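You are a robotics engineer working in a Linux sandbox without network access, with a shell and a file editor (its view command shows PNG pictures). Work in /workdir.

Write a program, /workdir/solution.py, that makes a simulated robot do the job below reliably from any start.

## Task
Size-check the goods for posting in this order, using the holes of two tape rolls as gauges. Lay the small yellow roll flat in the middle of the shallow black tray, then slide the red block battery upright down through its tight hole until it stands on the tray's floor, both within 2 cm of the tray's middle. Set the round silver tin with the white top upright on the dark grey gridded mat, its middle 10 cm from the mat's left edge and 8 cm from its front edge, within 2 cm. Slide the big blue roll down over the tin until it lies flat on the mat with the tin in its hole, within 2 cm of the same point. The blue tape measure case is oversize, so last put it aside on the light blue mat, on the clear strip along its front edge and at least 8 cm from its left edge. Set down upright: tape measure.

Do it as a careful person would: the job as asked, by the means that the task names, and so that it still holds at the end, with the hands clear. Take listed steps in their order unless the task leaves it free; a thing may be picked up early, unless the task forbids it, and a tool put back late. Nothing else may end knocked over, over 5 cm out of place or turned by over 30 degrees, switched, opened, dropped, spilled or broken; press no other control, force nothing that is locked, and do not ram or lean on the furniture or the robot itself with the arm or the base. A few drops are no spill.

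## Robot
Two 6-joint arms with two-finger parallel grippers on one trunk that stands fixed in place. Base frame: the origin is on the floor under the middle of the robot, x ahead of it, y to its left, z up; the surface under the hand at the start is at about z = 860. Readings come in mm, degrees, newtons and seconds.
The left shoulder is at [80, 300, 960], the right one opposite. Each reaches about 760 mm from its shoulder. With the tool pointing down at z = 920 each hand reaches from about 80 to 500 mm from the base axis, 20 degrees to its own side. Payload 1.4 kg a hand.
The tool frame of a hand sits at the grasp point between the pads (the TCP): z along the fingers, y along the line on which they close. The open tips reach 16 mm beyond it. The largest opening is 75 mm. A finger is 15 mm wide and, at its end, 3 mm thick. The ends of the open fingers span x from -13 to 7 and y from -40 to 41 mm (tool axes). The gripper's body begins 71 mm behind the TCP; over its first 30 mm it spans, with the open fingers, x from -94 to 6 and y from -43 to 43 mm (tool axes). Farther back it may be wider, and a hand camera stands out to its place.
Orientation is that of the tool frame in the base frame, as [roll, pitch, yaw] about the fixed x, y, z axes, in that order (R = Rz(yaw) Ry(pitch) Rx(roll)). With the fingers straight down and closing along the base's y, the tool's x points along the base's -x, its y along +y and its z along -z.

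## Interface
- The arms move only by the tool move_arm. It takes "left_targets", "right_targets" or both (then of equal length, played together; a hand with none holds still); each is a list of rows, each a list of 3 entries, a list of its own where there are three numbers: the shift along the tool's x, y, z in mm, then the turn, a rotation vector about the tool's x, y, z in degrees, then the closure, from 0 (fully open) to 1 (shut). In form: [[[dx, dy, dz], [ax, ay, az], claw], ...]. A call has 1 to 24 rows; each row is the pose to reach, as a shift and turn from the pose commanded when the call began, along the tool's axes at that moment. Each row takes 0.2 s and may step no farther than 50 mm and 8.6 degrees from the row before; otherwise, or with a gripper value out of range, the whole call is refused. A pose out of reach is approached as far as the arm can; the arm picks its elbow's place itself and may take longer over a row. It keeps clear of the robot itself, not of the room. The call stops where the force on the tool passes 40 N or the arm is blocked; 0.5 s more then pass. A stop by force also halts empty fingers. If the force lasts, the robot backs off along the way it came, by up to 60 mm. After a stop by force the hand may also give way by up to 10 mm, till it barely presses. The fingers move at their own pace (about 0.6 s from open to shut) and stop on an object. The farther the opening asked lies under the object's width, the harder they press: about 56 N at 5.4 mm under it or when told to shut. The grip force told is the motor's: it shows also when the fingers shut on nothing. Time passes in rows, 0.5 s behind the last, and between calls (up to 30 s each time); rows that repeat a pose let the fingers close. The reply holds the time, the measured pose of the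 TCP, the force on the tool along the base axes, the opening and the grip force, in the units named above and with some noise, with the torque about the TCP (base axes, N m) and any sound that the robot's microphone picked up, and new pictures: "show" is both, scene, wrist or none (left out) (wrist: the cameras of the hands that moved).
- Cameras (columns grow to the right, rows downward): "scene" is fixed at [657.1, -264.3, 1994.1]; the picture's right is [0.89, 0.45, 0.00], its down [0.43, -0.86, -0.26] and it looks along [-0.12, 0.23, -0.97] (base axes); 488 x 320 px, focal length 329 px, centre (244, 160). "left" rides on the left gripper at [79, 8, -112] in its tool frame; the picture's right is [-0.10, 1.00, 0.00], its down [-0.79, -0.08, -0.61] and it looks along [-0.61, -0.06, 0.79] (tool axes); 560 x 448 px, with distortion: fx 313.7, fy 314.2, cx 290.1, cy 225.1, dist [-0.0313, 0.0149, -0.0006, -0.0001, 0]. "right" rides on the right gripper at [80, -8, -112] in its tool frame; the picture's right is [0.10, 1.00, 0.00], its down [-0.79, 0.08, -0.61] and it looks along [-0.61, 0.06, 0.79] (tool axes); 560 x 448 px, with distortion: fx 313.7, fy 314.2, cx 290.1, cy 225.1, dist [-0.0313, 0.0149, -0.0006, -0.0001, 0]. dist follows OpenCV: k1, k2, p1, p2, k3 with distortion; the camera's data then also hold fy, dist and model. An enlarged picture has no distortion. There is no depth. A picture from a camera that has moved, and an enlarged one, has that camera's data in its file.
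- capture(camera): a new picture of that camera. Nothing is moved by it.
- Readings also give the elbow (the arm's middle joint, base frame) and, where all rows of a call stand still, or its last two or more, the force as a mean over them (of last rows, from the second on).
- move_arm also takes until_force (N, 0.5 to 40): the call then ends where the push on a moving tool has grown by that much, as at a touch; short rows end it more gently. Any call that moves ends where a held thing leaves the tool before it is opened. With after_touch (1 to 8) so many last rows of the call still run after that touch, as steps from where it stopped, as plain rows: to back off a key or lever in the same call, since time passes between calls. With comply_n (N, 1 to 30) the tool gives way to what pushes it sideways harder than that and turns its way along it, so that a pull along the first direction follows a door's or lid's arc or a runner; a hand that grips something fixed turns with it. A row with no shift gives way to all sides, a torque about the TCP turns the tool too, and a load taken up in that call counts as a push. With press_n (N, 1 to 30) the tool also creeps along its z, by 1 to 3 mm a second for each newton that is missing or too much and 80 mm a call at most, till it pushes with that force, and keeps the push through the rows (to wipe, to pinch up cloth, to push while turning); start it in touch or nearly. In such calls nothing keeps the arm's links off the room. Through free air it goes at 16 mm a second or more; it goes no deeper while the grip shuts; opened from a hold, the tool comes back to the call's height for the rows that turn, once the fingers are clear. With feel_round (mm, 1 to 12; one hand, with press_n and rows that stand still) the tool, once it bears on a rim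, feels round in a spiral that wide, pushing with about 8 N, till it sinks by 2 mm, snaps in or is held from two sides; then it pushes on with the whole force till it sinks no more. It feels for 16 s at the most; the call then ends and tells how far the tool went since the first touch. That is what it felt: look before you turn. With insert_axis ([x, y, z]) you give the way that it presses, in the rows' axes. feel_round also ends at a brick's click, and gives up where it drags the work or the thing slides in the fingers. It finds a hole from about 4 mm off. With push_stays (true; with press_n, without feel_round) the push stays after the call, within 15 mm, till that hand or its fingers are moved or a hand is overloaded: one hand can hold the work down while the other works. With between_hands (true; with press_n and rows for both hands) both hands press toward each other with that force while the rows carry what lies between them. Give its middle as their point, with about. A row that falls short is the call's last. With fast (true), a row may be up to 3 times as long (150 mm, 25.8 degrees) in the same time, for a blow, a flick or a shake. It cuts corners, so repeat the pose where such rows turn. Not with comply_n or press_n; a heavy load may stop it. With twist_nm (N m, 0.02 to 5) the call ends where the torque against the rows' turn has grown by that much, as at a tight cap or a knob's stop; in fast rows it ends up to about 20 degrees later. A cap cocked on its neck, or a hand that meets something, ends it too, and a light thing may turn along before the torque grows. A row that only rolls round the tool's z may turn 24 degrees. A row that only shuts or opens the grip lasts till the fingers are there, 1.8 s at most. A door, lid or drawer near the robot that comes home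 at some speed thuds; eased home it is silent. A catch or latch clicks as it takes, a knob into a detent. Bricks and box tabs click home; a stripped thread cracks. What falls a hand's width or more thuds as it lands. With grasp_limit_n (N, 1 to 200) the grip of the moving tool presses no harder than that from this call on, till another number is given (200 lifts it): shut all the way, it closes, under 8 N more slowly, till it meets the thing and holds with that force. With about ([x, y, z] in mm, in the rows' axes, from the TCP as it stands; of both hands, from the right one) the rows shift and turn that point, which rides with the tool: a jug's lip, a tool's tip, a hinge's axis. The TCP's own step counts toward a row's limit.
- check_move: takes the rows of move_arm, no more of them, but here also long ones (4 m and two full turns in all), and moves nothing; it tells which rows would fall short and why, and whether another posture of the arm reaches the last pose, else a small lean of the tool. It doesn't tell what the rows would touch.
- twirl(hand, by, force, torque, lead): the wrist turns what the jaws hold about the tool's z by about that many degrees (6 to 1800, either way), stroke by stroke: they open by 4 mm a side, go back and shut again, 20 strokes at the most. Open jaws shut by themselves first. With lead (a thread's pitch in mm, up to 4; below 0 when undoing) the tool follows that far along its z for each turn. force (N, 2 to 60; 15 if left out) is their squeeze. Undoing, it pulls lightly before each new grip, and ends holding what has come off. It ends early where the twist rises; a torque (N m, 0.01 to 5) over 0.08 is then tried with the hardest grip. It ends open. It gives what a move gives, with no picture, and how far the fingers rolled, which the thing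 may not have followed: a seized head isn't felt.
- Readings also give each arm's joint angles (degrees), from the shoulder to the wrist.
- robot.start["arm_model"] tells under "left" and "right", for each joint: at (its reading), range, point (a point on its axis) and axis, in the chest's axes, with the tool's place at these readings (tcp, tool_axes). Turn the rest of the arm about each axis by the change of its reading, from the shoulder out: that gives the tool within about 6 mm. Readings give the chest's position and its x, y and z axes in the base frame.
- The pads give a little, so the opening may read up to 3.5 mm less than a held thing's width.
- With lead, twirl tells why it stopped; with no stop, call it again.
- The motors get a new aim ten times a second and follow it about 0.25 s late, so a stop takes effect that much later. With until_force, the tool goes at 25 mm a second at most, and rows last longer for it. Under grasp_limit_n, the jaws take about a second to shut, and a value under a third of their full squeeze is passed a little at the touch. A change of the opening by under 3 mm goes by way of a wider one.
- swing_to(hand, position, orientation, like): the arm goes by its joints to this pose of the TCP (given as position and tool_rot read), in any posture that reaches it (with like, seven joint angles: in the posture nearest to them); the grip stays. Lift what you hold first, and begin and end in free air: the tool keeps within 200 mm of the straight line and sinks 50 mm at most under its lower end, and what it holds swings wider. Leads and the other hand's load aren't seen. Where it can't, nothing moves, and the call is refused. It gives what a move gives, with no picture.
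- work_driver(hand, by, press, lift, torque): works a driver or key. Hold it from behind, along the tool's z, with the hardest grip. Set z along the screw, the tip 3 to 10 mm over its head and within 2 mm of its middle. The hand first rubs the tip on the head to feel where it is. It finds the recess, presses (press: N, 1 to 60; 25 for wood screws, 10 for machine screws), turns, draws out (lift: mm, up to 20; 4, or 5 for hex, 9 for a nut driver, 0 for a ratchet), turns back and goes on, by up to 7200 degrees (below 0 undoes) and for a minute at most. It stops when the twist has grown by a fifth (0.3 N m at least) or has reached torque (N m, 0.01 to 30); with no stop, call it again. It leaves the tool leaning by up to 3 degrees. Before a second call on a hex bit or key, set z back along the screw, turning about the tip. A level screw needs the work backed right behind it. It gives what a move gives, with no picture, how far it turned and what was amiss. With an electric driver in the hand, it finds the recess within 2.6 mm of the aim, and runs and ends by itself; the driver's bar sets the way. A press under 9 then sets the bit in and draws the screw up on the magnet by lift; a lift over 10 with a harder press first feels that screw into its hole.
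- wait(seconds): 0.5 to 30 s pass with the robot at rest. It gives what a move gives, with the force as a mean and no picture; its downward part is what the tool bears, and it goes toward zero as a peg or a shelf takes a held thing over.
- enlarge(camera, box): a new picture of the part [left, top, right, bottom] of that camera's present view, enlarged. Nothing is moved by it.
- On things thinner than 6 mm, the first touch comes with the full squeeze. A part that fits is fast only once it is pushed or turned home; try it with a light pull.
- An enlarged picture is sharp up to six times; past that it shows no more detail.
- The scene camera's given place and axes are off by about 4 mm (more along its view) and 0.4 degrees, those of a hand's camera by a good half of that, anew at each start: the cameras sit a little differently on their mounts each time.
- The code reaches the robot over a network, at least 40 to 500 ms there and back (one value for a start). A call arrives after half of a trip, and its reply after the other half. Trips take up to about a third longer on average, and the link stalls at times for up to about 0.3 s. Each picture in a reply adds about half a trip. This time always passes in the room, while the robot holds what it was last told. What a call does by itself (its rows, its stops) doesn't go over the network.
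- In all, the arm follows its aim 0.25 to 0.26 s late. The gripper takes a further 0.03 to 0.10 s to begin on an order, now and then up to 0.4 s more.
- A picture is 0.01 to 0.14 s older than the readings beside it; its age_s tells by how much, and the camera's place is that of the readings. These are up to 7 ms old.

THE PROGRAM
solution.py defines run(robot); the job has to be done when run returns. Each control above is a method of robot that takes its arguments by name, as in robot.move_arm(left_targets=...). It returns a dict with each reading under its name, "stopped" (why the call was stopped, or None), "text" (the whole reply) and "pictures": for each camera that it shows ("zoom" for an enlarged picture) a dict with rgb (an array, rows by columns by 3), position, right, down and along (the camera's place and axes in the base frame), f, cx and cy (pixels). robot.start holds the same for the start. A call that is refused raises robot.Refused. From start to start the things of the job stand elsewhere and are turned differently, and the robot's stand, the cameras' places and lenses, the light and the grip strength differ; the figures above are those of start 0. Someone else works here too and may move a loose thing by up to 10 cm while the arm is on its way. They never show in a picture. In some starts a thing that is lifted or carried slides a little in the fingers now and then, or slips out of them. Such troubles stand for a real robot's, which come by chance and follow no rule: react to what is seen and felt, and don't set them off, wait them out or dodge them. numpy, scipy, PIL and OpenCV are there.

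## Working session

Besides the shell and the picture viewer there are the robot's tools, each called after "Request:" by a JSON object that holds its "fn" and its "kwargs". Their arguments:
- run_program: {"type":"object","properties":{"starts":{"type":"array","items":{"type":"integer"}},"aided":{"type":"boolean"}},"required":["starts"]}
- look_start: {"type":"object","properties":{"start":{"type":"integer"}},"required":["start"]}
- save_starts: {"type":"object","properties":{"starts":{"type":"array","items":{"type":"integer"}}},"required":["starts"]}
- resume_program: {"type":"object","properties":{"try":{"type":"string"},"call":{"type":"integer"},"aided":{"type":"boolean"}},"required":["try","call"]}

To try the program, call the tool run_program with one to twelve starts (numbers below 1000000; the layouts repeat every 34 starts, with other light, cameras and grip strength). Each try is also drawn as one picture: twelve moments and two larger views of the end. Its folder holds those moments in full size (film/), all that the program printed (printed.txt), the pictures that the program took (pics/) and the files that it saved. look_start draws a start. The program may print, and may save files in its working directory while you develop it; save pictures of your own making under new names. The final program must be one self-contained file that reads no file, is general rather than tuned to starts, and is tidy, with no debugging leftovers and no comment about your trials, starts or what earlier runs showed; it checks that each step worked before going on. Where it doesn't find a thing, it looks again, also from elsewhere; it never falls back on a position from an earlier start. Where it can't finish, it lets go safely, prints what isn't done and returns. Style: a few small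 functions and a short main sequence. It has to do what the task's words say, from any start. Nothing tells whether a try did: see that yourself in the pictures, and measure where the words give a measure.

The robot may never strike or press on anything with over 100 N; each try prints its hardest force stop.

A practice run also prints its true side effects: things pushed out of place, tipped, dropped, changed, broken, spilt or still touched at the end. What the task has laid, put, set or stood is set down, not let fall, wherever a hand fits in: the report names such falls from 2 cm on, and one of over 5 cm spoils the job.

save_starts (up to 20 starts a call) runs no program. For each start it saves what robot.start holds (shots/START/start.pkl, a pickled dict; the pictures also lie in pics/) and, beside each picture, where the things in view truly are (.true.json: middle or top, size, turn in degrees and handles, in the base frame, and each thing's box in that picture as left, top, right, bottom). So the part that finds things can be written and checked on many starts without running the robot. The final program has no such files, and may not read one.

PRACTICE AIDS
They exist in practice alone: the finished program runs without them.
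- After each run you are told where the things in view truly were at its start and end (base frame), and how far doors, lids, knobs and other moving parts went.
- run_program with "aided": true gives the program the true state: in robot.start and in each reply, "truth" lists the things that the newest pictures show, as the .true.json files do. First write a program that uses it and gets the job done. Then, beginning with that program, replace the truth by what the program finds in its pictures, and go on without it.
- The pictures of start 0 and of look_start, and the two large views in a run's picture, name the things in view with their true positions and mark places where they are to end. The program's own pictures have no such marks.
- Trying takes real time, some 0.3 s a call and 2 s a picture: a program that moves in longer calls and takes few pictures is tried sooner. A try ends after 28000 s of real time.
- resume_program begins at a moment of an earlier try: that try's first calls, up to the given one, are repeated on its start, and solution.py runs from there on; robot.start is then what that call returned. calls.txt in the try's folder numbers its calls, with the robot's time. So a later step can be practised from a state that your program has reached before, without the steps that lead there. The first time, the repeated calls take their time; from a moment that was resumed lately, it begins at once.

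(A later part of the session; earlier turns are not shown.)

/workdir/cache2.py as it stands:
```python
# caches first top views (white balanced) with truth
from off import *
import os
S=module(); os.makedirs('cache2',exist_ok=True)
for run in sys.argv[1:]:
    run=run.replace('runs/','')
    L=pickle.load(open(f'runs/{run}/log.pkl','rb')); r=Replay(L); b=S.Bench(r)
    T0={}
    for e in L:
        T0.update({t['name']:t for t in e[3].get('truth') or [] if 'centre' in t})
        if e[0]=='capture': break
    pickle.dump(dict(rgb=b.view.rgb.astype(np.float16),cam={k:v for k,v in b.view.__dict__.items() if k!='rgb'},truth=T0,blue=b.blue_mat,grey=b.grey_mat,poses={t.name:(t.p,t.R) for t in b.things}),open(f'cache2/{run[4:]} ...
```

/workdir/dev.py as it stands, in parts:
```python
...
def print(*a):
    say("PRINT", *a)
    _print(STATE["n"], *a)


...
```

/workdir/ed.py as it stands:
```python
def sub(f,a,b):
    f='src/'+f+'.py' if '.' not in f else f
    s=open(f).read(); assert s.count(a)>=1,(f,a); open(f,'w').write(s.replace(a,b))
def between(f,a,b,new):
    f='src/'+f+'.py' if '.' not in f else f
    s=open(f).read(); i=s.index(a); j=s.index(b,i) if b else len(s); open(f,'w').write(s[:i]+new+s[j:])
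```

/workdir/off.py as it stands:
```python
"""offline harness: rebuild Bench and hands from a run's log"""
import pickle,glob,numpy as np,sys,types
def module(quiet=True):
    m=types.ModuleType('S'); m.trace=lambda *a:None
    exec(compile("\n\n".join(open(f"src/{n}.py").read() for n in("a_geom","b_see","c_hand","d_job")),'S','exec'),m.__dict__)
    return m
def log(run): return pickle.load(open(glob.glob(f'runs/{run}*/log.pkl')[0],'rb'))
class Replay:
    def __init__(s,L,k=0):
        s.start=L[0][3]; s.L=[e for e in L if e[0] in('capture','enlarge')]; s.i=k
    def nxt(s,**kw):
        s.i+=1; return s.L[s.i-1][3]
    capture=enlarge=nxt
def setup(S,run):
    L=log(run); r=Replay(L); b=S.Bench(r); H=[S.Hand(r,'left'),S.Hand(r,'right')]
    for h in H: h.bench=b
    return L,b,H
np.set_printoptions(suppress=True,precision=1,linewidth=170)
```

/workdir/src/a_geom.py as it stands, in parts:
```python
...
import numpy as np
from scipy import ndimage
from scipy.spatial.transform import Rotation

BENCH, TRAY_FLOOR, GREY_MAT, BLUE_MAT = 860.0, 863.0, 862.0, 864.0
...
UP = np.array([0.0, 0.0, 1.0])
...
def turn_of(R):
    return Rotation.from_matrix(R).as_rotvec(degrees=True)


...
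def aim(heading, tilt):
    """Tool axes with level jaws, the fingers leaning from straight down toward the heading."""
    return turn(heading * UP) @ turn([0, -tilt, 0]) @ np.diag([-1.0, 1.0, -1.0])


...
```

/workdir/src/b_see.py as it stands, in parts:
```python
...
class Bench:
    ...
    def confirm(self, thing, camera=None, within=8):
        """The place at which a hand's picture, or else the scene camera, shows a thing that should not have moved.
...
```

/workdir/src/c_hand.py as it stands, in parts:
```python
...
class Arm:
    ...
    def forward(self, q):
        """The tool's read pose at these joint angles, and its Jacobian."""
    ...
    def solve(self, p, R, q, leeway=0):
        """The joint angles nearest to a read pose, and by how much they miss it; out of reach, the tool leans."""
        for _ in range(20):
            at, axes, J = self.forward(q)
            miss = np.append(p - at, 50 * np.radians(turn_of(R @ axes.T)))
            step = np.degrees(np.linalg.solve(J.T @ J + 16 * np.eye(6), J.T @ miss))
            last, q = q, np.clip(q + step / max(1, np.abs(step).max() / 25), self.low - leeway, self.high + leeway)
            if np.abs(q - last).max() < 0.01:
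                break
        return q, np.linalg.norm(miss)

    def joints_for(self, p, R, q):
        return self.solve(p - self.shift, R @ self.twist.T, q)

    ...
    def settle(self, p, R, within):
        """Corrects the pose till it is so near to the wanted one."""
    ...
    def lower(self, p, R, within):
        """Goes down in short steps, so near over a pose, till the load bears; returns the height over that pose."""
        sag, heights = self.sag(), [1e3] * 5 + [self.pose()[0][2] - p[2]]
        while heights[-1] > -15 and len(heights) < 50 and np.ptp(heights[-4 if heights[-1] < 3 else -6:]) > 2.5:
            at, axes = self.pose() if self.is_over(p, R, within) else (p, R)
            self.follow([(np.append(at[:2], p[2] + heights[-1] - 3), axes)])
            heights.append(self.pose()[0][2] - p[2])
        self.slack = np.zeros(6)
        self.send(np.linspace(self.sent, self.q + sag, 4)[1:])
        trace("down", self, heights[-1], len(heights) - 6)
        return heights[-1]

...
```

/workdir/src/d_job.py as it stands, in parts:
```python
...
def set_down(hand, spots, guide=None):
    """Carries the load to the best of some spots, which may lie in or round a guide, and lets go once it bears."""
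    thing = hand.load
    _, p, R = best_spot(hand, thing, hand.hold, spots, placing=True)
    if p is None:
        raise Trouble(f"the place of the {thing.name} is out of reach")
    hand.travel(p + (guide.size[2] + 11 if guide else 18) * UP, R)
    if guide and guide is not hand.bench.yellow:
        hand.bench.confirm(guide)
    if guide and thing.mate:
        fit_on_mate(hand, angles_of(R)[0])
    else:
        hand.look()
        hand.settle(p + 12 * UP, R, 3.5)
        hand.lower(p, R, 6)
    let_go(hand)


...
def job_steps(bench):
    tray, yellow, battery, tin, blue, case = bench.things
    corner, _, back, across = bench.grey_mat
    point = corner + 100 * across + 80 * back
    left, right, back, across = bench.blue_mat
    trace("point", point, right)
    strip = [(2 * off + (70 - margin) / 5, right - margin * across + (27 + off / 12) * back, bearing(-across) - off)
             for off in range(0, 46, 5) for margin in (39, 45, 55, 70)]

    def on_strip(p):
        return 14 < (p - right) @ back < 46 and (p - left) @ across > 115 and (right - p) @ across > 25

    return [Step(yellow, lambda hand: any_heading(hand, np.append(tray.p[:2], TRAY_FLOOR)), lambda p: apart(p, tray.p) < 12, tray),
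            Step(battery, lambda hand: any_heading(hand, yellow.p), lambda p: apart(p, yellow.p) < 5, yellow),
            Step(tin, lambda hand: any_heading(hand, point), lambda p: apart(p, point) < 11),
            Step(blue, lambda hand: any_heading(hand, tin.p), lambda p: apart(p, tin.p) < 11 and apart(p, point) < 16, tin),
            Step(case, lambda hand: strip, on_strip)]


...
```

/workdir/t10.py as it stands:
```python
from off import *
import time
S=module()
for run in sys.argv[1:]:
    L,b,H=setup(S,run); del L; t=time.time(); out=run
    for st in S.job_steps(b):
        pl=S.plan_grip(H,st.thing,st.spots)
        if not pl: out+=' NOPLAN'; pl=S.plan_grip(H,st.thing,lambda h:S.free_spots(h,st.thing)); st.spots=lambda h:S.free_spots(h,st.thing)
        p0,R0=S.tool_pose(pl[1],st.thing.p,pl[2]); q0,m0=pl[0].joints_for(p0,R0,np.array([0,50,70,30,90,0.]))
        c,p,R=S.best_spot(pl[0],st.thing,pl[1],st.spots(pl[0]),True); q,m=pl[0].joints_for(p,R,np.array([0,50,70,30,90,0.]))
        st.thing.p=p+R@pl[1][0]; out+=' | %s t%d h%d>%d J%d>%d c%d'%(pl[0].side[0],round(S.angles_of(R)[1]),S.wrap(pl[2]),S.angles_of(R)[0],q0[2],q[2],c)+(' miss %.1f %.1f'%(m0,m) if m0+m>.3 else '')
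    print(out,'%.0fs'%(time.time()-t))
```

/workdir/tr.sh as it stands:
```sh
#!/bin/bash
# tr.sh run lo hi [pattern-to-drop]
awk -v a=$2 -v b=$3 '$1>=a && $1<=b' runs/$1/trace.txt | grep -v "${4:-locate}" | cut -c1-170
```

Request:
{"fn": "run_program", "kwargs": {"starts": [14,9,8,22,5,6,7,11], "aided": true}}

```text
start 14: the program ran to its end; ended at 353 s after 240 calls; force stops 0; side effects: none; picture: runs/012_start14/film.png
truly, at the start (base frame, mm): insulating tape middle [479.0, -197.0, 869.0], turned -76.0 degrees; antistatic tray top [480.0, -60.0, 863.0], turned -90.0 degrees; block battery middle [550.0, -339.0, 884.0], turned 10.0 degrees; alcohol pad tin middle [481.0, 246.0, 871.0], turned 32.0 degrees; gridded bench mat middle [794.0, 13.0, 861.0], turned -90.0 degrees; masking tape middle [491.0, 104.0, 872.0], turned 172.0 degrees; tape measure middle [474.0, -339.0, 893.0], turned -179.0 degrees; blue mat front top [627.0, -75.0, 864.0], turned -90.0 degrees; supply lead plug middle [638.0, 350.0, 863.0], turned -90.0 degrees; antistatic tray middle [480.0, -60.0, 871.0], turned -90.0 degrees; fine screwdriver middle [571.0, -426.0, 865.0], turned 92.0 degrees; fine screwdriver middle [588.0, -430.0, 865.0], turned 90.0 degrees; antistatic brush middle [590.0, 570.0, 868.0], turned 0.0 degrees; fine screwdriver middle [605.0, -434.0, 865.0], turned 88.0 degrees; reset lever middle [670.0, 79.0, 894.0], turned to -0.0 degrees (shut 0.0, open 22.0); supply lead middle [716.0, 449.0, 863.0]
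truly, at the end (base frame, mm): insulating tape middle [482.0, -59.0, 873.0], turned -74.0 degrees; antistatic tray top [481.0, -60.0, 863.0], turned -90.0 degrees; block battery middle [483.0, -60.0, 888.0], turned 30.0 degrees; alcohol pad tin middle [649.0, 213.0, 873.0], turned 30.0 degrees; gridded bench mat middle [794.0, 13.0, 861.0], turned -90.0 degrees; masking tape middle [652.0, 217.0, 874.0], turned -171.0 degrees; tape measure middle [631.0, -176.0, 897.0], turned -113.0 degrees; blue mat front top [627.0, -75.0, 864.0], turned -90.0 degrees; cleaning cloth middle [418.0, 718.0, 861.0], its own corners [[332.0, 793.0, 861.0], [343.0, 636.0, 861.0], [500.0, 645.0, 861.0], [489.0, 802.0, 861.0]], 100% lying open
truly, parts that move: reset lever turns from 0 (shut) to 22 (open) degrees: -0 at the start, -0 to -0 on the way, -0 at the end; disc hub turns from 0 (shut) to 360 (open) degrees: -0 at the start, -0 to -0 on the way, -0 at the end; fan push switch slides from 0 (shut) to 3 (open) mm: -0 at the start, -0 to -0 on the way, -0 at the end; fan rotor turns from 0 (shut) to 360 (open) degrees: 0 at the start, 0 to 0 on the way, 0 at the end
240 all things are in place
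calls 240 clock 349.6 cpu 55

start 9: the program ran to its end; ended at 824 s after 414 calls; force stops 0; side effects: tape measure tipped; picture: runs/012_start9/film.png
truly, at the start (base frame, mm): insulating tape middle [523.0, -102.0, 869.0], turned -26.0 degrees; antistatic tray top [530.0, 40.0, 863.0], turned -90.0 degrees; block battery middle [439.0, -185.0, 884.0], turned -133.0 degrees; alcohol pad tin middle [570.0, 316.0, 871.0], turned 143.0 degrees; gridded bench mat middle [844.0, 113.0, 861.0], turned -90.0 degrees; masking tape middle [514.0, 193.0, 872.0], turned -92.0 degrees; tape measure middle [536.0, -327.0, 893.0], turned -93.0 degrees; blue mat front top [677.0, 25.0, 864.0], turned -90.0 degrees; fine screwdriver middle [621.0, -326.0, 865.0], turned 92.0 degrees; fine screwdriver middle [638.0, -330.0, 865.0], turned 90.0 degrees; fine screwdriver middle [655.0, -334.0, 865.0], turned 88.0 degrees; antistatic tray middle [530.0, 40.0, 871.0], turned -90.0 degrees; solder reel middle [692.0, -355.0, 873.0], turned -90.0 degrees; green test board middle [735.0, -285.0, 865.0], turned -86.0 degrees; four-port controller board middle [726.0, 126.0, 882.0], turned -90.0 degrees; iron cord middle [747.0, -474.0, 867.0]
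truly, at the end (base frame, mm): insulating tape middle [538.0, 47.0, 873.0], turned -28.0 degrees; antistatic tray top [530.0, 40.0, 863.0], turned -90.0 degrees; block battery middle [539.0, 49.0, 888.0], turned -145.0 degrees; alcohol pad tin middle [706.0, 310.0, 873.0], turned 140.0 degrees; gridded bench mat middle [844.0, 113.0, 861.0], turned -90.0 degrees; masking tape middle [710.0, 316.0, 874.0], turned -77.0 degrees; tape measure middle [417.0, -247.0, 876.0], turned -134.0 degrees; blue mat front top [677.0, 25.0, 864.0], turned -90.0 degrees; cleaning cloth middle [468.0, 818.0, 861.0], its own corners [[382.0, 893.0, 861.0], [393.0, 736.0, 861.0], [550.0, 745.0, 861.0], [539.0, 902.0, 861.0]], 100% lying open
truly, parts that move: disc hub turns from 0 (shut) to 360 (open) degrees: -0 at the start, -0 to -0 on the way, -0 at the end; fan push switch slides from 0 (shut) to 3 (open) mm: -0 at the start, -0 to -0 on the way, -0 at the end; fan rotor turns from 0 (shut) to 360 (open) degrees: 0 at the start, 0 to 0 on the way, 0 at the end; reset lever turns from 0 (shut) to 22 (open) degrees: -0 at the start, -0 to -0 on the way, -0 at the end
91 the tin does not seem to be where it was
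179 the right hand is held up
185 the right hand is held up
190 the right hand is held up
195 the right hand is held up
200 the right hand is held up
205 the right hand is held up
215 the right hand is held up
220 the right hand is held up
225 the right hand is held up
230 the right hand is held up
235 the right hand is held up
240 the right hand is held up
250 the right hand is held up
255 the right hand is held up
260 the right hand is held up
265 the right hand is held up
270 the right hand is held up
275 the right hand is held up
285 the right hand is held up
290 the right hand is held up
295 the right hand is held up
300 the right hand is held up
307 the right hand is held up
328 the tape measure does not seem to be where it was
345 the tape measure does not seem to be where it was
365 the tape measure was missed
384 the tape measure was missed
403 the tape measure was missed
414 not in place: tape measure
calls 414 clock 818.7 cpu 116

start 8: the program ran to its end; ended at 365 s after 205 calls; force stops 0; side effects: none; picture: runs/012_start8/film.png
truly, at the start (base frame, mm): insulating tape middle [527.0, -187.0, 869.0], turned -104.0 degrees; antistatic tray top [480.0, -60.0, 863.0], turned -90.0 degrees; block battery middle [415.0, -301.0, 884.0], turned -134.0 degrees; alcohol pad tin middle [506.0, 282.0, 871.0], turned 5.0 degrees; gridded bench mat middle [794.0, 13.0, 861.0], turned -90.0 degrees; masking tape middle [496.0, 109.0, 872.0], turned 171.0 degrees; tape measure middle [505.0, -298.0, 893.0], turned 45.0 degrees; blue mat front top [627.0, -75.0, 864.0], turned -90.0 degrees; fine screwdriver middle [571.0, -426.0, 865.0], turned 92.0 degrees; fine screwdriver middle [588.0, -430.0, 865.0], turned 90.0 degrees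; supply lead plug middle [638.0, 350.0, 863.0], turned -90.0 degrees; antistatic tray middle [480.0, -60.0, 871.0], turned -90.0 degrees; fine screwdriver middle [605.0, -434.0, 865.0], turned 88.0 degrees; solder reel middle [642.0, -455.0, 873.0], turned -90.0 degrees; green test board middle [685.0, -385.0, 865.0], turned -86.0 degrees; antistatic brush middle [590.0, 570.0, 868.0], turned 0.0 degrees
truly, at the end (base frame, mm): insulating tape middle [478.0, -61.0, 873.0], turned -28.0 degrees; antistatic tray top [480.0, -60.0, 863.0], turned -90.0 degrees; block battery middle [476.0, -60.0, 888.0], turned -60.0 degrees; alcohol pad tin middle [650.0, 208.0, 873.0], turned -2.0 degrees; gridded bench mat middle [794.0, 13.0, 861.0], turned -90.0 degrees; masking tape middle [648.0, 212.0, 874.0], turned -175.0 degrees; tape measure middle [631.0, -181.0, 897.0], turned 67.0 degrees; blue mat front top [627.0, -75.0, 864.0], turned -90.0 degrees; cleaning cloth middle [418.0, 718.0, 861.0], its own corners [[332.0, 793.0, 861.0], [343.0, 636.0, 861.0], [500.0, 645.0, 861.0], [489.0, 802.0, 861.0]], 100% lying open; antistatic brush middle [590.0, 570.0, 868.0], turned 0.0 degrees
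truly, parts that move: disc hub turns from 0 (shut) to 360 (open) degrees: -0 at the start, -0 to -0 on the way, -0 at the end; fan rotor turns from 0 (shut) to 360 (open) degrees: 0 at the start, 0 to 0 on the way, 0 at the end; fan push switch slides from 0 (shut) to 3 (open) mm: -0 at the start, -0 to -0 on the way, -0 at the end; reset lever turns from 0 (shut) to 22 (open) degrees: -0 at the start, -0 to -0 on the way, -0 at the end
205 all things are in place
calls 205 clock 358.2 cpu 50

start 22: the program ran to its end; ended at 321 s after 203 calls; force stops 0; side effects: none; picture: runs/012_start22/film.png
truly, at the start (base frame, mm): insulating tape middle [479.0, -190.0, 869.0], turned -105.0 degrees; antistatic tray top [480.0, -60.0, 863.0], turned -90.0 degrees; block battery middle [500.0, -355.0, 884.0], turned 113.0 degrees; alcohol pad tin middle [506.0, 283.0, 871.0], turned -90.0 degrees; gridded bench mat middle [794.0, 13.0, 861.0], turned -90.0 degrees; masking tape middle [463.0, 133.0, 872.0], turned 122.0 degrees; tape measure middle [448.0, -288.0, 893.0], turned 146.0 degrees; blue mat front top [627.0, -75.0, 864.0], turned -90.0 degrees; supply lead plug middle [638.0, 350.0, 863.0], turned -90.0 degrees; antistatic tray middle [480.0, -60.0, 871.0], turned -90.0 degrees; fine screwdriver middle [571.0, -426.0, 865.0], turned 92.0 degrees; fine screwdriver middle [588.0, -430.0, 865.0], turned 90.0 degrees; antistatic brush middle [590.0, 570.0, 868.0], turned 0.0 degrees; fine screwdriver middle [605.0, -434.0, 865.0], turned 88.0 degrees; supply lead middle [716.0, 449.0, 863.0]; four-port controller board middle [676.0, 26.0, 882.0], turned -90.0 degrees
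truly, at the end (base frame, mm): insulating tape middle [483.0, -57.0, 873.0], turned -150.0 degrees; antistatic tray top [480.0, -60.0, 863.0], turned -90.0 degrees; block battery middle [485.0, -56.0, 888.0], turned -151.0 degrees; alcohol pad tin middle [648.0, 213.0, 873.0], turned -96.0 degrees; gridded bench mat middle [794.0, 13.0, 861.0], turned -90.0 degrees; masking tape middle [650.0, 217.0, 874.0], turned 129.0 degrees; tape measure middle [633.0, -175.0, 898.0], turned -114.0 degrees; blue mat front top [627.0, -75.0, 864.0], turned -90.0 degrees; cleaning cloth middle [418.0, 718.0, 861.0], its own corners [[332.0, 793.0, 861.0], [343.0, 636.0, 861.0], [500.0, 645.0, 861.0], [489.0, 802.0, 861.0]], 100% lying open
truly, parts that move: disc hub turns from 0 (shut) to 360 (open) degrees: -0 at the start, -0 to -0 on the way, -0 at the end; fan rotor turns from 0 (shut) to 360 (open) degrees: 0 at the start, 0 to 0 on the way, 0 at the end; reset lever turns from 0 (shut) to 22 (open) degrees: -0 at the start, -0 to -0 on the way, -0 at the end; fan push switch slides from 0 (shut) to 3 (open) mm: -0 at the start, -0 to -0 on the way, -0 at the end
203 all things are in place
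calls 203 clock 316.7 cpu 50

start 5: the program ran to its end; ended at 352 s after 235 calls; force stops 0; side effects: none; picture: runs/012_start5/film.png
truly, at the start (base frame, mm): insulating tape middle [532.0, -158.0, 869.0], turned -97.0 degrees; antistatic tray top [480.0, -10.0, 863.0], turned -90.0 degrees; block battery middle [442.0, -141.0, 884.0], turned -67.0 degrees; alcohol pad tin middle [483.0, 346.0, 871.0], turned -163.0 degrees; gridded bench mat middle [794.0, 63.0, 861.0], turned -90.0 degrees; masking tape middle [505.0, 195.0, 872.0], turned -6.0 degrees; tape measure middle [494.0, -372.0, 893.0], turned 113.0 degrees; blue mat front top [627.0, -25.0, 864.0], turned -90.0 degrees; fine screwdriver middle [571.0, -376.0, 865.0], turned 92.0 degrees; fine screwdriver middle [588.0, -380.0, 865.0], turned 90.0 degrees; fine screwdriver middle [605.0, -384.0, 865.0], turned 88.0 degrees; solder reel middle [642.0, -405.0, 873.0], turned -90.0 degrees; green test board middle [685.0, -335.0, 865.0], turned -86.0 degrees; antistatic tray middle [480.0, -10.0, 871.0], turned -90.0 degrees; four-port controller board middle [676.0, 76.0, 882.0], turned -90.0 degrees; iron cord middle [697.0, -524.0, 867.0]
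truly, at the end (base frame, mm): insulating tape middle [484.0, -8.0, 873.0], turned -93.0 degrees; antistatic tray top [480.0, -10.0, 863.0], turned -90.0 degrees; block battery middle [486.0, -7.0, 888.0], turned -55.0 degrees; alcohol pad tin middle [648.0, 261.0, 873.0], turned -174.0 degrees; gridded bench mat middle [794.0, 63.0, 861.0], turned -90.0 degrees; masking tape middle [648.0, 258.0, 874.0], turned -1.0 degrees; tape measure middle [627.0, -122.0, 897.0], turned -110.0 degrees; blue mat front top [627.0, -25.0, 864.0], turned -90.0 degrees; cleaning cloth middle [418.0, 768.0, 861.0], its own corners [[332.0, 843.0, 861.0], [343.0, 686.0, 861.0], [500.0, 695.0, 861.0], [489.0, 852.0, 861.0]], 100% lying open
truly, parts that move: disc hub turns from 0 (shut) to 360 (open) degrees: -0 at the start, -0 to -0 on the way, -0 at the end; fan rotor turns from 0 (shut) to 360 (open) degrees: 0 at the start, 0 to 0 on the way, 0 at the end; reset lever turns from 0 (shut) to 22 (open) degrees: -0 at the start, -0 to -0 on the way, -0 at the end; fan push switch slides from 0 (shut) to 3 (open) mm: -0 at the start, -0 to -0 on the way, -0 at the end
140 the left arm was stopped: stopped in row 1 (left hand): the held thing left the tool; the commanded pose is now the measured one
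235 all things are in place
calls 235 clock 349.5 cpu 61

start 6: the program ran to its end; ended at 302 s after 201 calls; force stops 0; side effects: none; picture: runs/012_start6/film.png
truly, at the start (base frame, mm): insulating tape middle [479.0, -156.0, 869.0], turned 114.0 degrees; antistatic tray top [480.0, -10.0, 863.0], turned -90.0 degrees; block battery middle [422.0, -249.0, 884.0], turned 174.0 degrees; alcohol pad tin middle [527.0, 353.0, 871.0], turned -124.0 degrees; gridded bench mat middle [794.0, 63.0, 861.0], turned -90.0 degrees; masking tape middle [488.0, 164.0, 872.0], turned 14.0 degrees; tape measure middle [508.0, -377.0, 893.0], turned -57.0 degrees; blue mat front top [627.0, -25.0, 864.0], turned -90.0 degrees; supply lead plug middle [638.0, 400.0, 863.0], turned -90.0 degrees; fine screwdriver middle [571.0, -376.0, 865.0], turned 92.0 degrees; fine screwdriver middle [588.0, -380.0, 865.0], turned 90.0 degrees; fine screwdriver middle [605.0, -384.0, 865.0], turned 88.0 degrees; antistatic tray middle [480.0, -10.0, 871.0], turned -90.0 degrees; four-port controller board middle [676.0, 76.0, 882.0], turned -90.0 degrees; solder reel middle [642.0, -405.0, 873.0], turned -90.0 degrees; antistatic brush middle [590.0, 620.0, 868.0], turned 0.0 degrees
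truly, at the end (base frame, mm): insulating tape middle [482.0, -8.0, 873.0], turned 116.0 degrees; antistatic tray top [480.0, -10.0, 863.0], turned -90.0 degrees; block battery middle [483.0, -8.0, 888.0], turned -146.0 degrees; alcohol pad tin middle [648.0, 263.0, 873.0], turned -134.0 degrees; gridded bench mat middle [794.0, 63.0, 861.0], turned -90.0 degrees; masking tape middle [647.0, 268.0, 874.0], turned 26.0 degrees; tape measure middle [633.0, -121.0, 897.0], turned 71.0 degrees; blue mat front top [627.0, -25.0, 864.0], turned -90.0 degrees; cleaning cloth middle [418.0, 768.0, 861.0], its own corners [[332.0, 843.0, 861.0], [343.0, 686.0, 861.0], [500.0, 695.0, 861.0], [489.0, 852.0, 861.0]], 100% lying open
truly, parts that move: disc hub turns from 0 (shut) to 360 (open) degrees: -0 at the start, -0 to -0 on the way, -0 at the end; fan push switch slides from 0 (shut) to 3 (open) mm: -0 at the start, -0 to -0 on the way, -0 at the end; fan rotor turns from 0 (shut) to 360 (open) degrees: 0 at the start, 0 to 0 on the way, 0 at the end; reset lever turns from 0 (shut) to 22 (open) degrees: -0 at the start, -0 to -0 on the way, -0 at the end
201 all things are in place
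calls 201 clock 298.8 cpu 51

start 7: the program ran to its end; ended at 331 s after 208 calls; force stops 0; side effects: none; picture: runs/012_start7/film.png
truly, at the start (base frame, mm): insulating tape middle [475.0, -101.0, 869.0], turned -176.0 degrees; antistatic tray top [480.0, 40.0, 863.0], turned -90.0 degrees; block battery middle [499.0, -252.0, 884.0], turned 87.0 degrees; alcohol pad tin middle [469.0, 406.0, 871.0], turned -103.0 degrees; gridded bench mat middle [794.0, 113.0, 861.0], turned -90.0 degrees; masking tape middle [490.0, 247.0, 872.0], turned 148.0 degrees; tape measure middle [485.0, -362.0, 893.0], turned -45.0 degrees; blue mat front top [627.0, 25.0, 864.0], turned -90.0 degrees; fine screwdriver middle [571.0, -326.0, 865.0], turned 92.0 degrees; fine screwdriver middle [588.0, -330.0, 865.0], turned 90.0 degrees; fine screwdriver middle [605.0, -334.0, 865.0], turned 88.0 degrees; solder reel middle [642.0, -355.0, 873.0], turned -90.0 degrees; antistatic tray middle [480.0, 40.0, 871.0], turned -90.0 degrees; supply lead plug middle [638.0, 450.0, 863.0], turned -90.0 degrees; green test board middle [685.0, -285.0, 865.0], turned -86.0 degrees; four-port controller board middle [676.0, 126.0, 882.0], turned -90.0 degrees
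truly, at the end (base frame, mm): insulating tape middle [484.0, 45.0, 873.0], turned -177.0 degrees; antistatic tray top [480.0, 40.0, 863.0], turned -90.0 degrees; block battery middle [486.0, 47.0, 888.0], turned 129.0 degrees; alcohol pad tin middle [656.0, 311.0, 873.0], turned -116.0 degrees; gridded bench mat middle [794.0, 113.0, 861.0], turned -90.0 degrees; masking tape middle [654.0, 307.0, 874.0], turned 162.0 degrees; tape measure middle [635.0, -76.0, 898.0], turned 66.0 degrees; blue mat front top [627.0, 25.0, 864.0], turned -90.0 degrees; cleaning cloth middle [418.0, 818.0, 861.0], its own corners [[332.0, 893.0, 861.0], [343.0, 736.0, 861.0], [500.0, 745.0, 861.0], [489.0, 902.0, 861.0]], 100% lying open
truly, parts that move: disc hub turns from 0 (shut) to 360 (open) degrees: -0 at the start, -0 to -0 on the way, -0 at the end; fan push switch slides from 0 (shut) to 3 (open) mm: -0 at the start, -0 to -0 on the way, -0 at the end; reset lever turns from 0 (shut) to 22 (open) degrees: -0 at the start, -0 to -0 on the way, -0 at the end; fan rotor turns from 0 (shut) to 360 (open) degrees: 0 at the start, 0 to 0 on the way, 0 at the end; lens sled slides from 0 (shut) to 11 (open) mm: 0 at the start, 0 to 0 on the way, 0 at the end
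208 all things are in place
calls 208 clock 326.5 cpu 54

start 11: the program ran to its end; ended at 373 s after 245 calls; force stops 0; side effects: none; picture: runs/012_start11/film.png
truly, at the start (base frame, mm): insulating tape middle [543.0, -105.0, 869.0], turned 45.0 degrees; antistatic tray top [530.0, 40.0, 863.0], turned -90.0 degrees; block battery middle [580.0, -187.0, 884.0], turned -173.0 degrees; alcohol pad tin middle [549.0, 390.0, 871.0], turned -45.0 degrees; gridded bench mat middle [844.0, 113.0, 861.0], turned -90.0 degrees; masking tape middle [517.0, 201.0, 872.0], turned -87.0 degrees; tape measure middle [516.0, -372.0, 893.0], turned 166.0 degrees; blue mat front top [677.0, 25.0, 864.0], turned -90.0 degrees; fine screwdriver middle [621.0, -326.0, 865.0], turned 92.0 degrees; fine screwdriver middle [638.0, -330.0, 865.0], turned 90.0 degrees; fine screwdriver middle [655.0, -334.0, 865.0], turned 88.0 degrees; antistatic tray middle [530.0, 40.0, 871.0], turned -90.0 degrees; solder reel middle [692.0, -355.0, 873.0], turned -90.0 degrees; green test board middle [735.0, -285.0, 865.0], turned -86.0 degrees; four-port controller board middle [726.0, 126.0, 882.0], turned -90.0 degrees; iron cord middle [747.0, -474.0, 867.0]
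truly, at the end (base frame, mm): insulating tape middle [535.0, 46.0, 873.0], turned 42.0 degrees; antistatic tray top [530.0, 40.0, 863.0], turned -90.0 degrees; block battery middle [536.0, 47.0, 888.0], turned -144.0 degrees; alcohol pad tin middle [700.0, 312.0, 873.0], turned -65.0 degrees; gridded bench mat middle [844.0, 113.0, 861.0], turned -90.0 degrees; masking tape middle [701.0, 319.0, 874.0], turned -61.0 degrees; tape measure middle [682.0, -76.0, 897.0], turned -133.0 degrees; blue mat front top [677.0, 25.0, 864.0], turned -90.0 degrees; cleaning cloth middle [468.0, 818.0, 861.0], its own corners [[382.0, 893.0, 861.0], [393.0, 736.0, 861.0], [550.0, 745.0, 861.0], [539.0, 902.0, 861.0]], 100% lying open
truly, parts that move: disc hub turns from 0 (shut) to 360 (open) degrees: -0 at the start, -0 to -0 on the way, -0 at the end; fan push switch slides from 0 (shut) to 3 (open) mm: -0 at the start, -0 to -0 on the way, -0 at the end; fan rotor turns from 0 (shut) to 360 (open) degrees: 0 at the start, 0 to 0 on the way, 0 at the end; reset lever turns from 0 (shut) to 22 (open) degrees: -0 at the start, -0 to -0 on the way, -0 at the end; voltage dial turns from 0 (shut) to 240 (open) degrees: 0 at the start, 0 to 0 on the way, 0 at the end
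100 the tin does not seem to be where it was
195 the tape measure does not seem to be where it was
245 all things are in place
calls 245 clock 370.6 cpu 67
```

```bash
cd /workdir && ./tr.sh 012_start9 172 190 | cut -c1-135; ./tr.sh 012_start9 300 310 | cut -c1-135; ./tr.sh 012_start9 22 36 "locate\|look\|find" | cut -c1-135
```

```text
 173 find blue roll 1.00 [709.6 300.4 862. ] -1 map-true [ -0.4 -15.6   0. ] yaw -77.0 tilt 0
 173 plan tape measure [(inf, 'r', 10, 82), (inf, 'r', 15, 82), (inf, 'r', 20, 82)]
 173 plan tape measure [(37.0, 'r', 25, 82), (38.0, 'r', 30, 82), (39.0, 'r', 20, 82)]
 176     at [ 585.6 -356.3  956.4] [81.8 25.5] err [ 52.4  -6.2 -17.4] [ -1.4 -10.9  -0.3] F [-4.8, -0.5, -1.1] w 74.9 J3 23
 177 look right fix shift [  0.4 -11.7   1. ] twist [ 0.5 -1.  -0.8]
 177 find tape measure 0.77 [ 535.2 -337.1  860. ] 90 map-true [ -0.8 -10.1   0. ] yaw -93.0 tilt 1
 178     at [ 586.7 -345.6  966. ] [82.1 25.8] err [52.1 -5.5 12.2] [ -1.6 -12.7   0. ] F [-3.3, -0.1, -0.3] w 74.9 J3 22
 179     at [ 581.4 -345.5  957.5] [82.1 25.7] err [46.8 -5.4  3.7] [ -1.4 -11.6  -0. ] F [2.5, -0.2, 0.2] w 74.9 J3 30
 179 PRINT the right hand is held up
 182     at [ 590.9 -346.8  940.3] [81.6 25.6] err [  9.6  -1.3 -62.3] [ 0.   0.5 -0.5] F [-5.8, 0.7, -1.7] w 74.8 J3 25
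 183     at [ 586.2 -346.5  916.1] [81.5 25.3] err [ -4.7   0.3 -52.2] [ 0.4  3.4 -0.1] F [1.6, -1.1, 2.2] w 74.8 J3 25
 184     at [ 581.  -346.1  908.3] [81.2 25.1] err [ -9.9   0.7 -60. ] [ 0.6  5.4 -0.5] F [-4.5, 0.5, 0.3] w 74.9 J3 24
 185     at [ 581.7 -345.7  911. ] [81.5 25.1] err [ -9.2   1.1 -57.3] [ 0.6  5.  -0.2] F [1.7, -0.2, 0.2] w 74.9 J3 24
 185 PRINT the right hand is held up
 188     at [ 584.6 -345.8  884.2] [81.1 24.9] err [  2.9  -0.1 -71.8] [ 0.1  1.8 -0.4] F [2.8, -1.1, 2.4] w 74.9 J3 23
 189     at [ 584.8 -345.8  882.4] [80.9 25. ] err [  0.2   0.  -77.8] [ 0.2  0.3 -0.1] F [1.1, -0.3, 9.7] w 74.9 J3 20
 190     at [ 584.5 -345.3  880.3] [80.6 25.2] err [ -0.1   0.5 -79.9] [ 0.3  0.3 -0.4] F [-5.9, 1.0, 13.4] w 74.9 J3 24
 190 PRINT the right hand is held up
 300     at [ 582.3 -340.4  884.8] [67.2 24.5] err [ 0.1  0.1 -9.9] [-0.  -0.  -0.2] F [-4.3, 1.0, 5.4] w 74.9 J3 25
 300 PRINT the right hand is held up
 303     at [ 582.3 -340.3  884.2] [66.9 24.4] err [  0.2   0.1 -45.6] [-0.   0.2 -0.3] F [0.8, 0.4, 10.3] w 74.9 J3 23
 304     at [ 582.2 -340.3  884.7] [66.9 24.4] err [-0.1  0.  -7.5] [-0. -0.  0.] F [1.7, 0.1, 8.3] w 74.9 J3 23
 305     at [ 582.1 -340.5  884.6] [66.7 24.4] err [-0.2 -0.2 -7.6] [-0.   0.  -0.2] F [5.2, 0.3, 8.9] w 74.9 J3 24
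 306     at [ 581.7 -340.4  884.2] [66.8 24.3] err [-0.6 -0.1 -8. ] [-0.1  0.1 -0.1] F [-4.5, 1.8, 8.2] w 74.9 J3 23
 307     at [ 581.8 -340.2  884.1] [66.8 24.5] err [-0.5  0.1 -8.1] [ 0.1 -0.1 -0. ] F [2.5, 1.0, 11.3] w 74.9 J3 26
 307 PRINT the right hand is held up
 310     at [ 581.7 -340.3  883.9] [66.6 24.4] err [  0.   -0.1 -45.1] [-0.   0.2 -0.2] F [1.6, -0.2, 12.2] w 74.9 J3 24
  22     at [ 519.2 -114.2  895.2] [22.  34.2] err [-2.7 -1.1 -6.2] [-0.5  1.2 -0.1] F [-0.7, -0.1, -3.1] w 59.8 J3 87
  23     at [ 521.  -114.3  902.6] [22.  35.1] err [-0.9 -1.2  1.2] [-0.1  0.4 -0. ] F [8.1, 3.6, -0.6] w 59.8 J3 86
  23 travel bulge 0 foot height 36
  24     at [ 521.5 -113.4  912.2] [22.1 35.2] err [0.5 0.9 1.6] [ 0.  -0.1  0.1] F [-0.2, 0.1, -4.0] w 59.8 J3 85
  25     at [528.7  29.7 922.6] [19.9 35.9] err [-0.8  2.2  5.2] [ 0.6 -0.1  0.1] F [6.5, 5.7, 2.8] w 59.8 J3 45
  28   load foot [532.4  28.6 897.9] map-true [  0.4 -13.4  -0.1] tilt 1
  29     at [529.3  28.1 896.3] [19.7 35.5] err [-0.2  0.6 -0.1] [ 0.1  0.1 -0.1] F [5.5, 4.0, -0.3] w 59.8 J3 51
  30     at [529.4  28.2 893.6] [19.7 35.5] err [0.1 0.1 0.3] [0. 0. 0.] F [5.1, 3.0, 0.1] w 59.8 J3 52
  31     at [528.8  28.3 890.3] [19.7 35.5] err [-0.6  0.1 -0.3] [0. 0. 0.] F [6.0, 4.3, 0.1] w 59.8 J3 53
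  32     at [528.6  28.6 885.4] [19.8 35.6] err [-0.2  0.3 -1.9] [ 0.1 -0.1  0.1] F [8.0, 6.8, 0.8] w 59.8 J3 54
  33     at [530.7  29.7 885.4] [19.6 36.1] err [2.1 1.1 3. ] [ 0.3 -0.4 -0.2] F [9.0, 7.2, 2.6] w 59.8 J3 54
  34     at [532.4  31.6 885.9] [19.6 37.1] err [1.7 1.9 3.5] [ 0.5 -0.9 -0. ] F [9.9, 7.1, 3.5] w 59.8 J3 55
  35     at [535.2  32.7 884.4] [19.5 38. ] err [2.8 1.1 1.5] [ 0.5 -0.8 -0.1] F [8.6, 5.9, 4.8] w 59.5 J3 56
  36 down -0.0 6.0
```

```bash
cd /workdir && cat > e4.py <<'E'
from ed import *
between('c_hand','        for _ in range(20):\n            at, axes, J','            if np.abs(q - last)','''        low, high = self.low - leeway, self.high + leeway
        for _ in range(25):
            at, axes, J = self.forward(q)
            miss = np.append(p - at, 50 * np.radians(turn_of(R @ axes.T)))
            for _ in range(3):
                step = np.degrees(np.linalg.solve(J.T @ J + 16 * np.eye(6), J.T @ miss))
                J = J * ~((q <= low) & (step < 0) | (q >= high) & (step > 0))
            last, q = q, np.clip(q + step / max(1, np.abs(step).max() / 25), low, high)
''')
sub('c_hand','np.ptp(heights[-4 if heights[-1] < 3 else -6:])','np.ptp(heights[-3 if heights[-1] < 2 else -6:])')
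sub('d_job','''        hand.settle(p + 12 * UP, R, 3.5)
        hand.lower(p, R, 6)''','''        hand.settle(p + 12 * UP, R, 3)
        hand.lower(p, R, 4)''')
E
python3 e4.py; cat > t19.py <<'E'
from off import *
S=module(); L,b,H=setup(S,'011_start9'); del L
h=H[1]; rng=np.random.default_rng(0); worst=[]
for i in range(600):
    p=np.array([rng.uniform(380,620),rng.uniform(-470,-100),rng.uniform(880,1000)]); R=S.aim(rng.uniform(-100,100),rng.uniform(10,60))
    q,m=h.joints_for(p,R,np.array([0,50,70,30,90,0.])); at,ax,_=h.forward(q)
    worst.append((np.linalg.norm(at-p),np.linalg.norm(S.turn_of(ax@R.T)),m))
w=np.array(worst)
for lo,hi in((0,.3),(.3,5),(5,12),(12,20),(20,99)):
    k=(w[:,2]>=lo)&(w[:,2]<hi); print(lo,hi,k.sum(),w[k].max(0) if k.any() else '')
for z in (908,930,953,973,1000):
  for t in (10,25):
    p=np.array([534,-340.,z]); R=S.aim(87,t); q,m=h.joints_for(p,R,np.array([0,50,70,30,90,0.])); at,ax,_=h.forward(q); print(z,t,q,at-p,S.turn_of(ax@R.T))
E
python3 t19.py; python3 t10.py 011_start9
```

```text
0 0.3 448 [0.  0.3 0.2]
0.3 5 54 [3.9 5.3 4.7]
5 12 49 [ 9.7 13.4 11.9]
12 20 27 [13.6 22.6 19.9]
20 99 22 [55.9 54.3 69.3]
908 10 [ -3.1  50.8  46.9  82.3  80.  -90.1] [ 0. -0.  0.] [0. 0. 0.]
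908 25 [ -8.5  52.9  43.6  86.   65.1 -96. ] [-0.  0. -0.] [-0. -0. -0.]
930 10 [ -3.1  50.4  42.6  86.   80.1 -90. ] [-0.1  0.  -0.1] [-0.1 -1.  -0.1]
930 25 [ -8.4  49.9  44.1  86.   65.2 -95.1] [-0.2  0.1 -0.2] [-0.4 -2.2 -0.8]
953 10 [ -3.   47.3  43.   86.   80.2 -89.8] [-0.4  0.1 -0.3] [-0.4 -3.6 -0.2]
953 25 [ -8.4  46.9  44.2  86.   65.2 -94.2] [-0.4  0.2 -0.4] [-0.8 -4.6 -1.6]
973 10 [ -1.9  55.4  24.   86.   84.9 -60. ] [32.  -0.  -0.1] [ -1.4 -10.2 -29.1]
973 25 [ -8.4  44.5  44.1  86.   65.2 -93.3] [-0.6  0.3 -0.7] [-1.  -6.8 -2.4]
1000 10 [ -2.9  41.8  42.5  86.   80.6 -89.3] [-0.9  0.1 -1. ] [-1.  -9.5 -0.6]
1000 25 [ -6.3  51.9  24.   86.   71.6 -60.6] [30.7  0.3  2. ] [ -2.6  -6.7 -31.3]
011_start9 | r t35 h21>19 J92>59 c4 | r t40 h46>34 J119>69 c0 | l t50 h-15>0 J107>61 c0 | l t50 h-14>14 J118>64 c1 | r t55 h82>45 J49>47 c126 miss 2.5 0.0 18s
```

```bash
cd /workdir && cat > t20.py <<'E'
from off import *
S=module(); L,b,H=setup(S,'011_start9'); del L
h=H[1]; f=h.forward
def g(q): print(q,end=' '); return f(q)
h.forward=g
print(h.joints_for(np.array([534,-340.,973]),S.aim(87,10),np.array([0,50,70,30,90,0.])))
E
python3 t20.py | fold -w 160 | head -8
```

```text
[ 0. 50. 70. 30. 90.  0.] [ -2.   45.8  66.6  42.   80.6 -25. ] [ -3.4  45.4  56.4  60.9  74.6 -50. ] [ -3.8  49.6  39.2  84.5  74.  -75. ] [ -3.2  57.5  24.   
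86.   79.1 -90.5] [ -0.5  56.   24.   86.   87.2 -65.5] [ -1.8  55.5  24.   86.   85.2 -59.2] [ -2.   55.4  24.   86.   84.7 -60.2] [ -1.9  55.4  24.   86.   85
.  -59.9] [ -1.9  55.4  24.   86.   84.9 -60. ] [ -1.9  55.4  24.   86.   84.9 -60. ] [ -1.9  55.4  24.   86.   84.9 -60. ] (array([ -1.9,  55.4,  24. ,  86. , 
 84.9, -60. ]), np.float64(41.82057629254759))
```

```bash
cd /workdir && cat > e5.py <<'E'
from ed import *
between('c_hand','        low, high = self.low - leeway','                break\n','''        for _ in range(25):
            at, axes, J = self.forward(q)
            miss = np.append(p - at, 50 * np.radians(turn_of(R @ axes.T)))
            bounds = np.radians([np.clip(self.low - leeway - q, -25, 24), np.clip(self.high + leeway - q, -24, 25)])
            step = np.degrees(lsq_linear(np.vstack([J, 4 * np.eye(6)]), np.pad(miss, (0, 6)), bounds, "bvls").x)
            q = q + step
            if np.abs(step).max() < 0.01:
''')
sub('a_geom','from scipy import ndimage\n','from scipy import ndimage\nfrom scipy.optimize import lsq_linear\n')
E
python3 e5.py; python3 t19.py; python3 t10.py 011_start9
```

```text
0 0.3 448 [0.  0.3 0.2]
0.3 5 68 [0.9 5.3 4.7]
5 12 58 [ 2.4 13.4 11.8]
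12 20 21 [ 3.9 22.6 19.9]
20 99 5 [ 4.4 29.3 25.9]
908 10 [ -3.1  50.8  46.9  82.3  80.  -90.1] [-0.  0. -0.] [-0. -0. -0.]
908 25 [ -8.5  52.9  43.6  86.   65.1 -96. ] [-0.  0. -0.] [-0. -0. -0.]
930 10 [ -3.1  50.4  42.6  86.   80.1 -90. ] [-0.1  0.  -0.1] [-0.1 -1.  -0.1]
930 25 [ -8.4  49.9  44.1  86.   65.2 -95.1] [-0.2  0.1 -0.2] [-0.4 -2.2 -0.8]
953 10 [ -3.   47.3  43.   86.   80.2 -89.8] [-0.4  0.1 -0.3] [-0.4 -3.6 -0.2]
953 25 [ -8.4  46.9  44.2  86.   65.2 -94.2] [-0.4  0.2 -0.4] [-0.8 -4.6 -1.6]
973 10 [ -2.9  44.9  43.   86.   80.4 -89.5] [-0.6  0.1 -0.6] [-0.7 -6.1 -0.4]
973 25 [ -8.4  44.5  44.1  86.   65.2 -93.3] [-0.6  0.3 -0.7] [-1.  -6.8 -2.4]
1000 10 [ -2.9  41.8  42.5  86.   80.6 -89.3] [-0.9  0.1 -1. ] [-1.  -9.5 -0.6]
1000 25 [ -8.4  41.5  43.4  86.   65.2 -92.2] [-0.9  0.4 -1. ] [-1.3 -9.9 -3.4]
011_start9 | r t35 h21>19 J92>59 c4 | r t40 h46>34 J119>69 c0 | l t50 h-15>0 J107>61 c0 | l t50 h-14>14 J118>64 c1 | r t55 h82>45 J49>47 c126 miss 2.5 0.0 26s
```

```bash
cd /workdir && python3 - <<'E'
from ed import *
sub('d_job','for off in range(0, 46, 5)','for off in range(0, 41, 5)')
E
./mk.sh dev
```

```text
1117 solution.py
```

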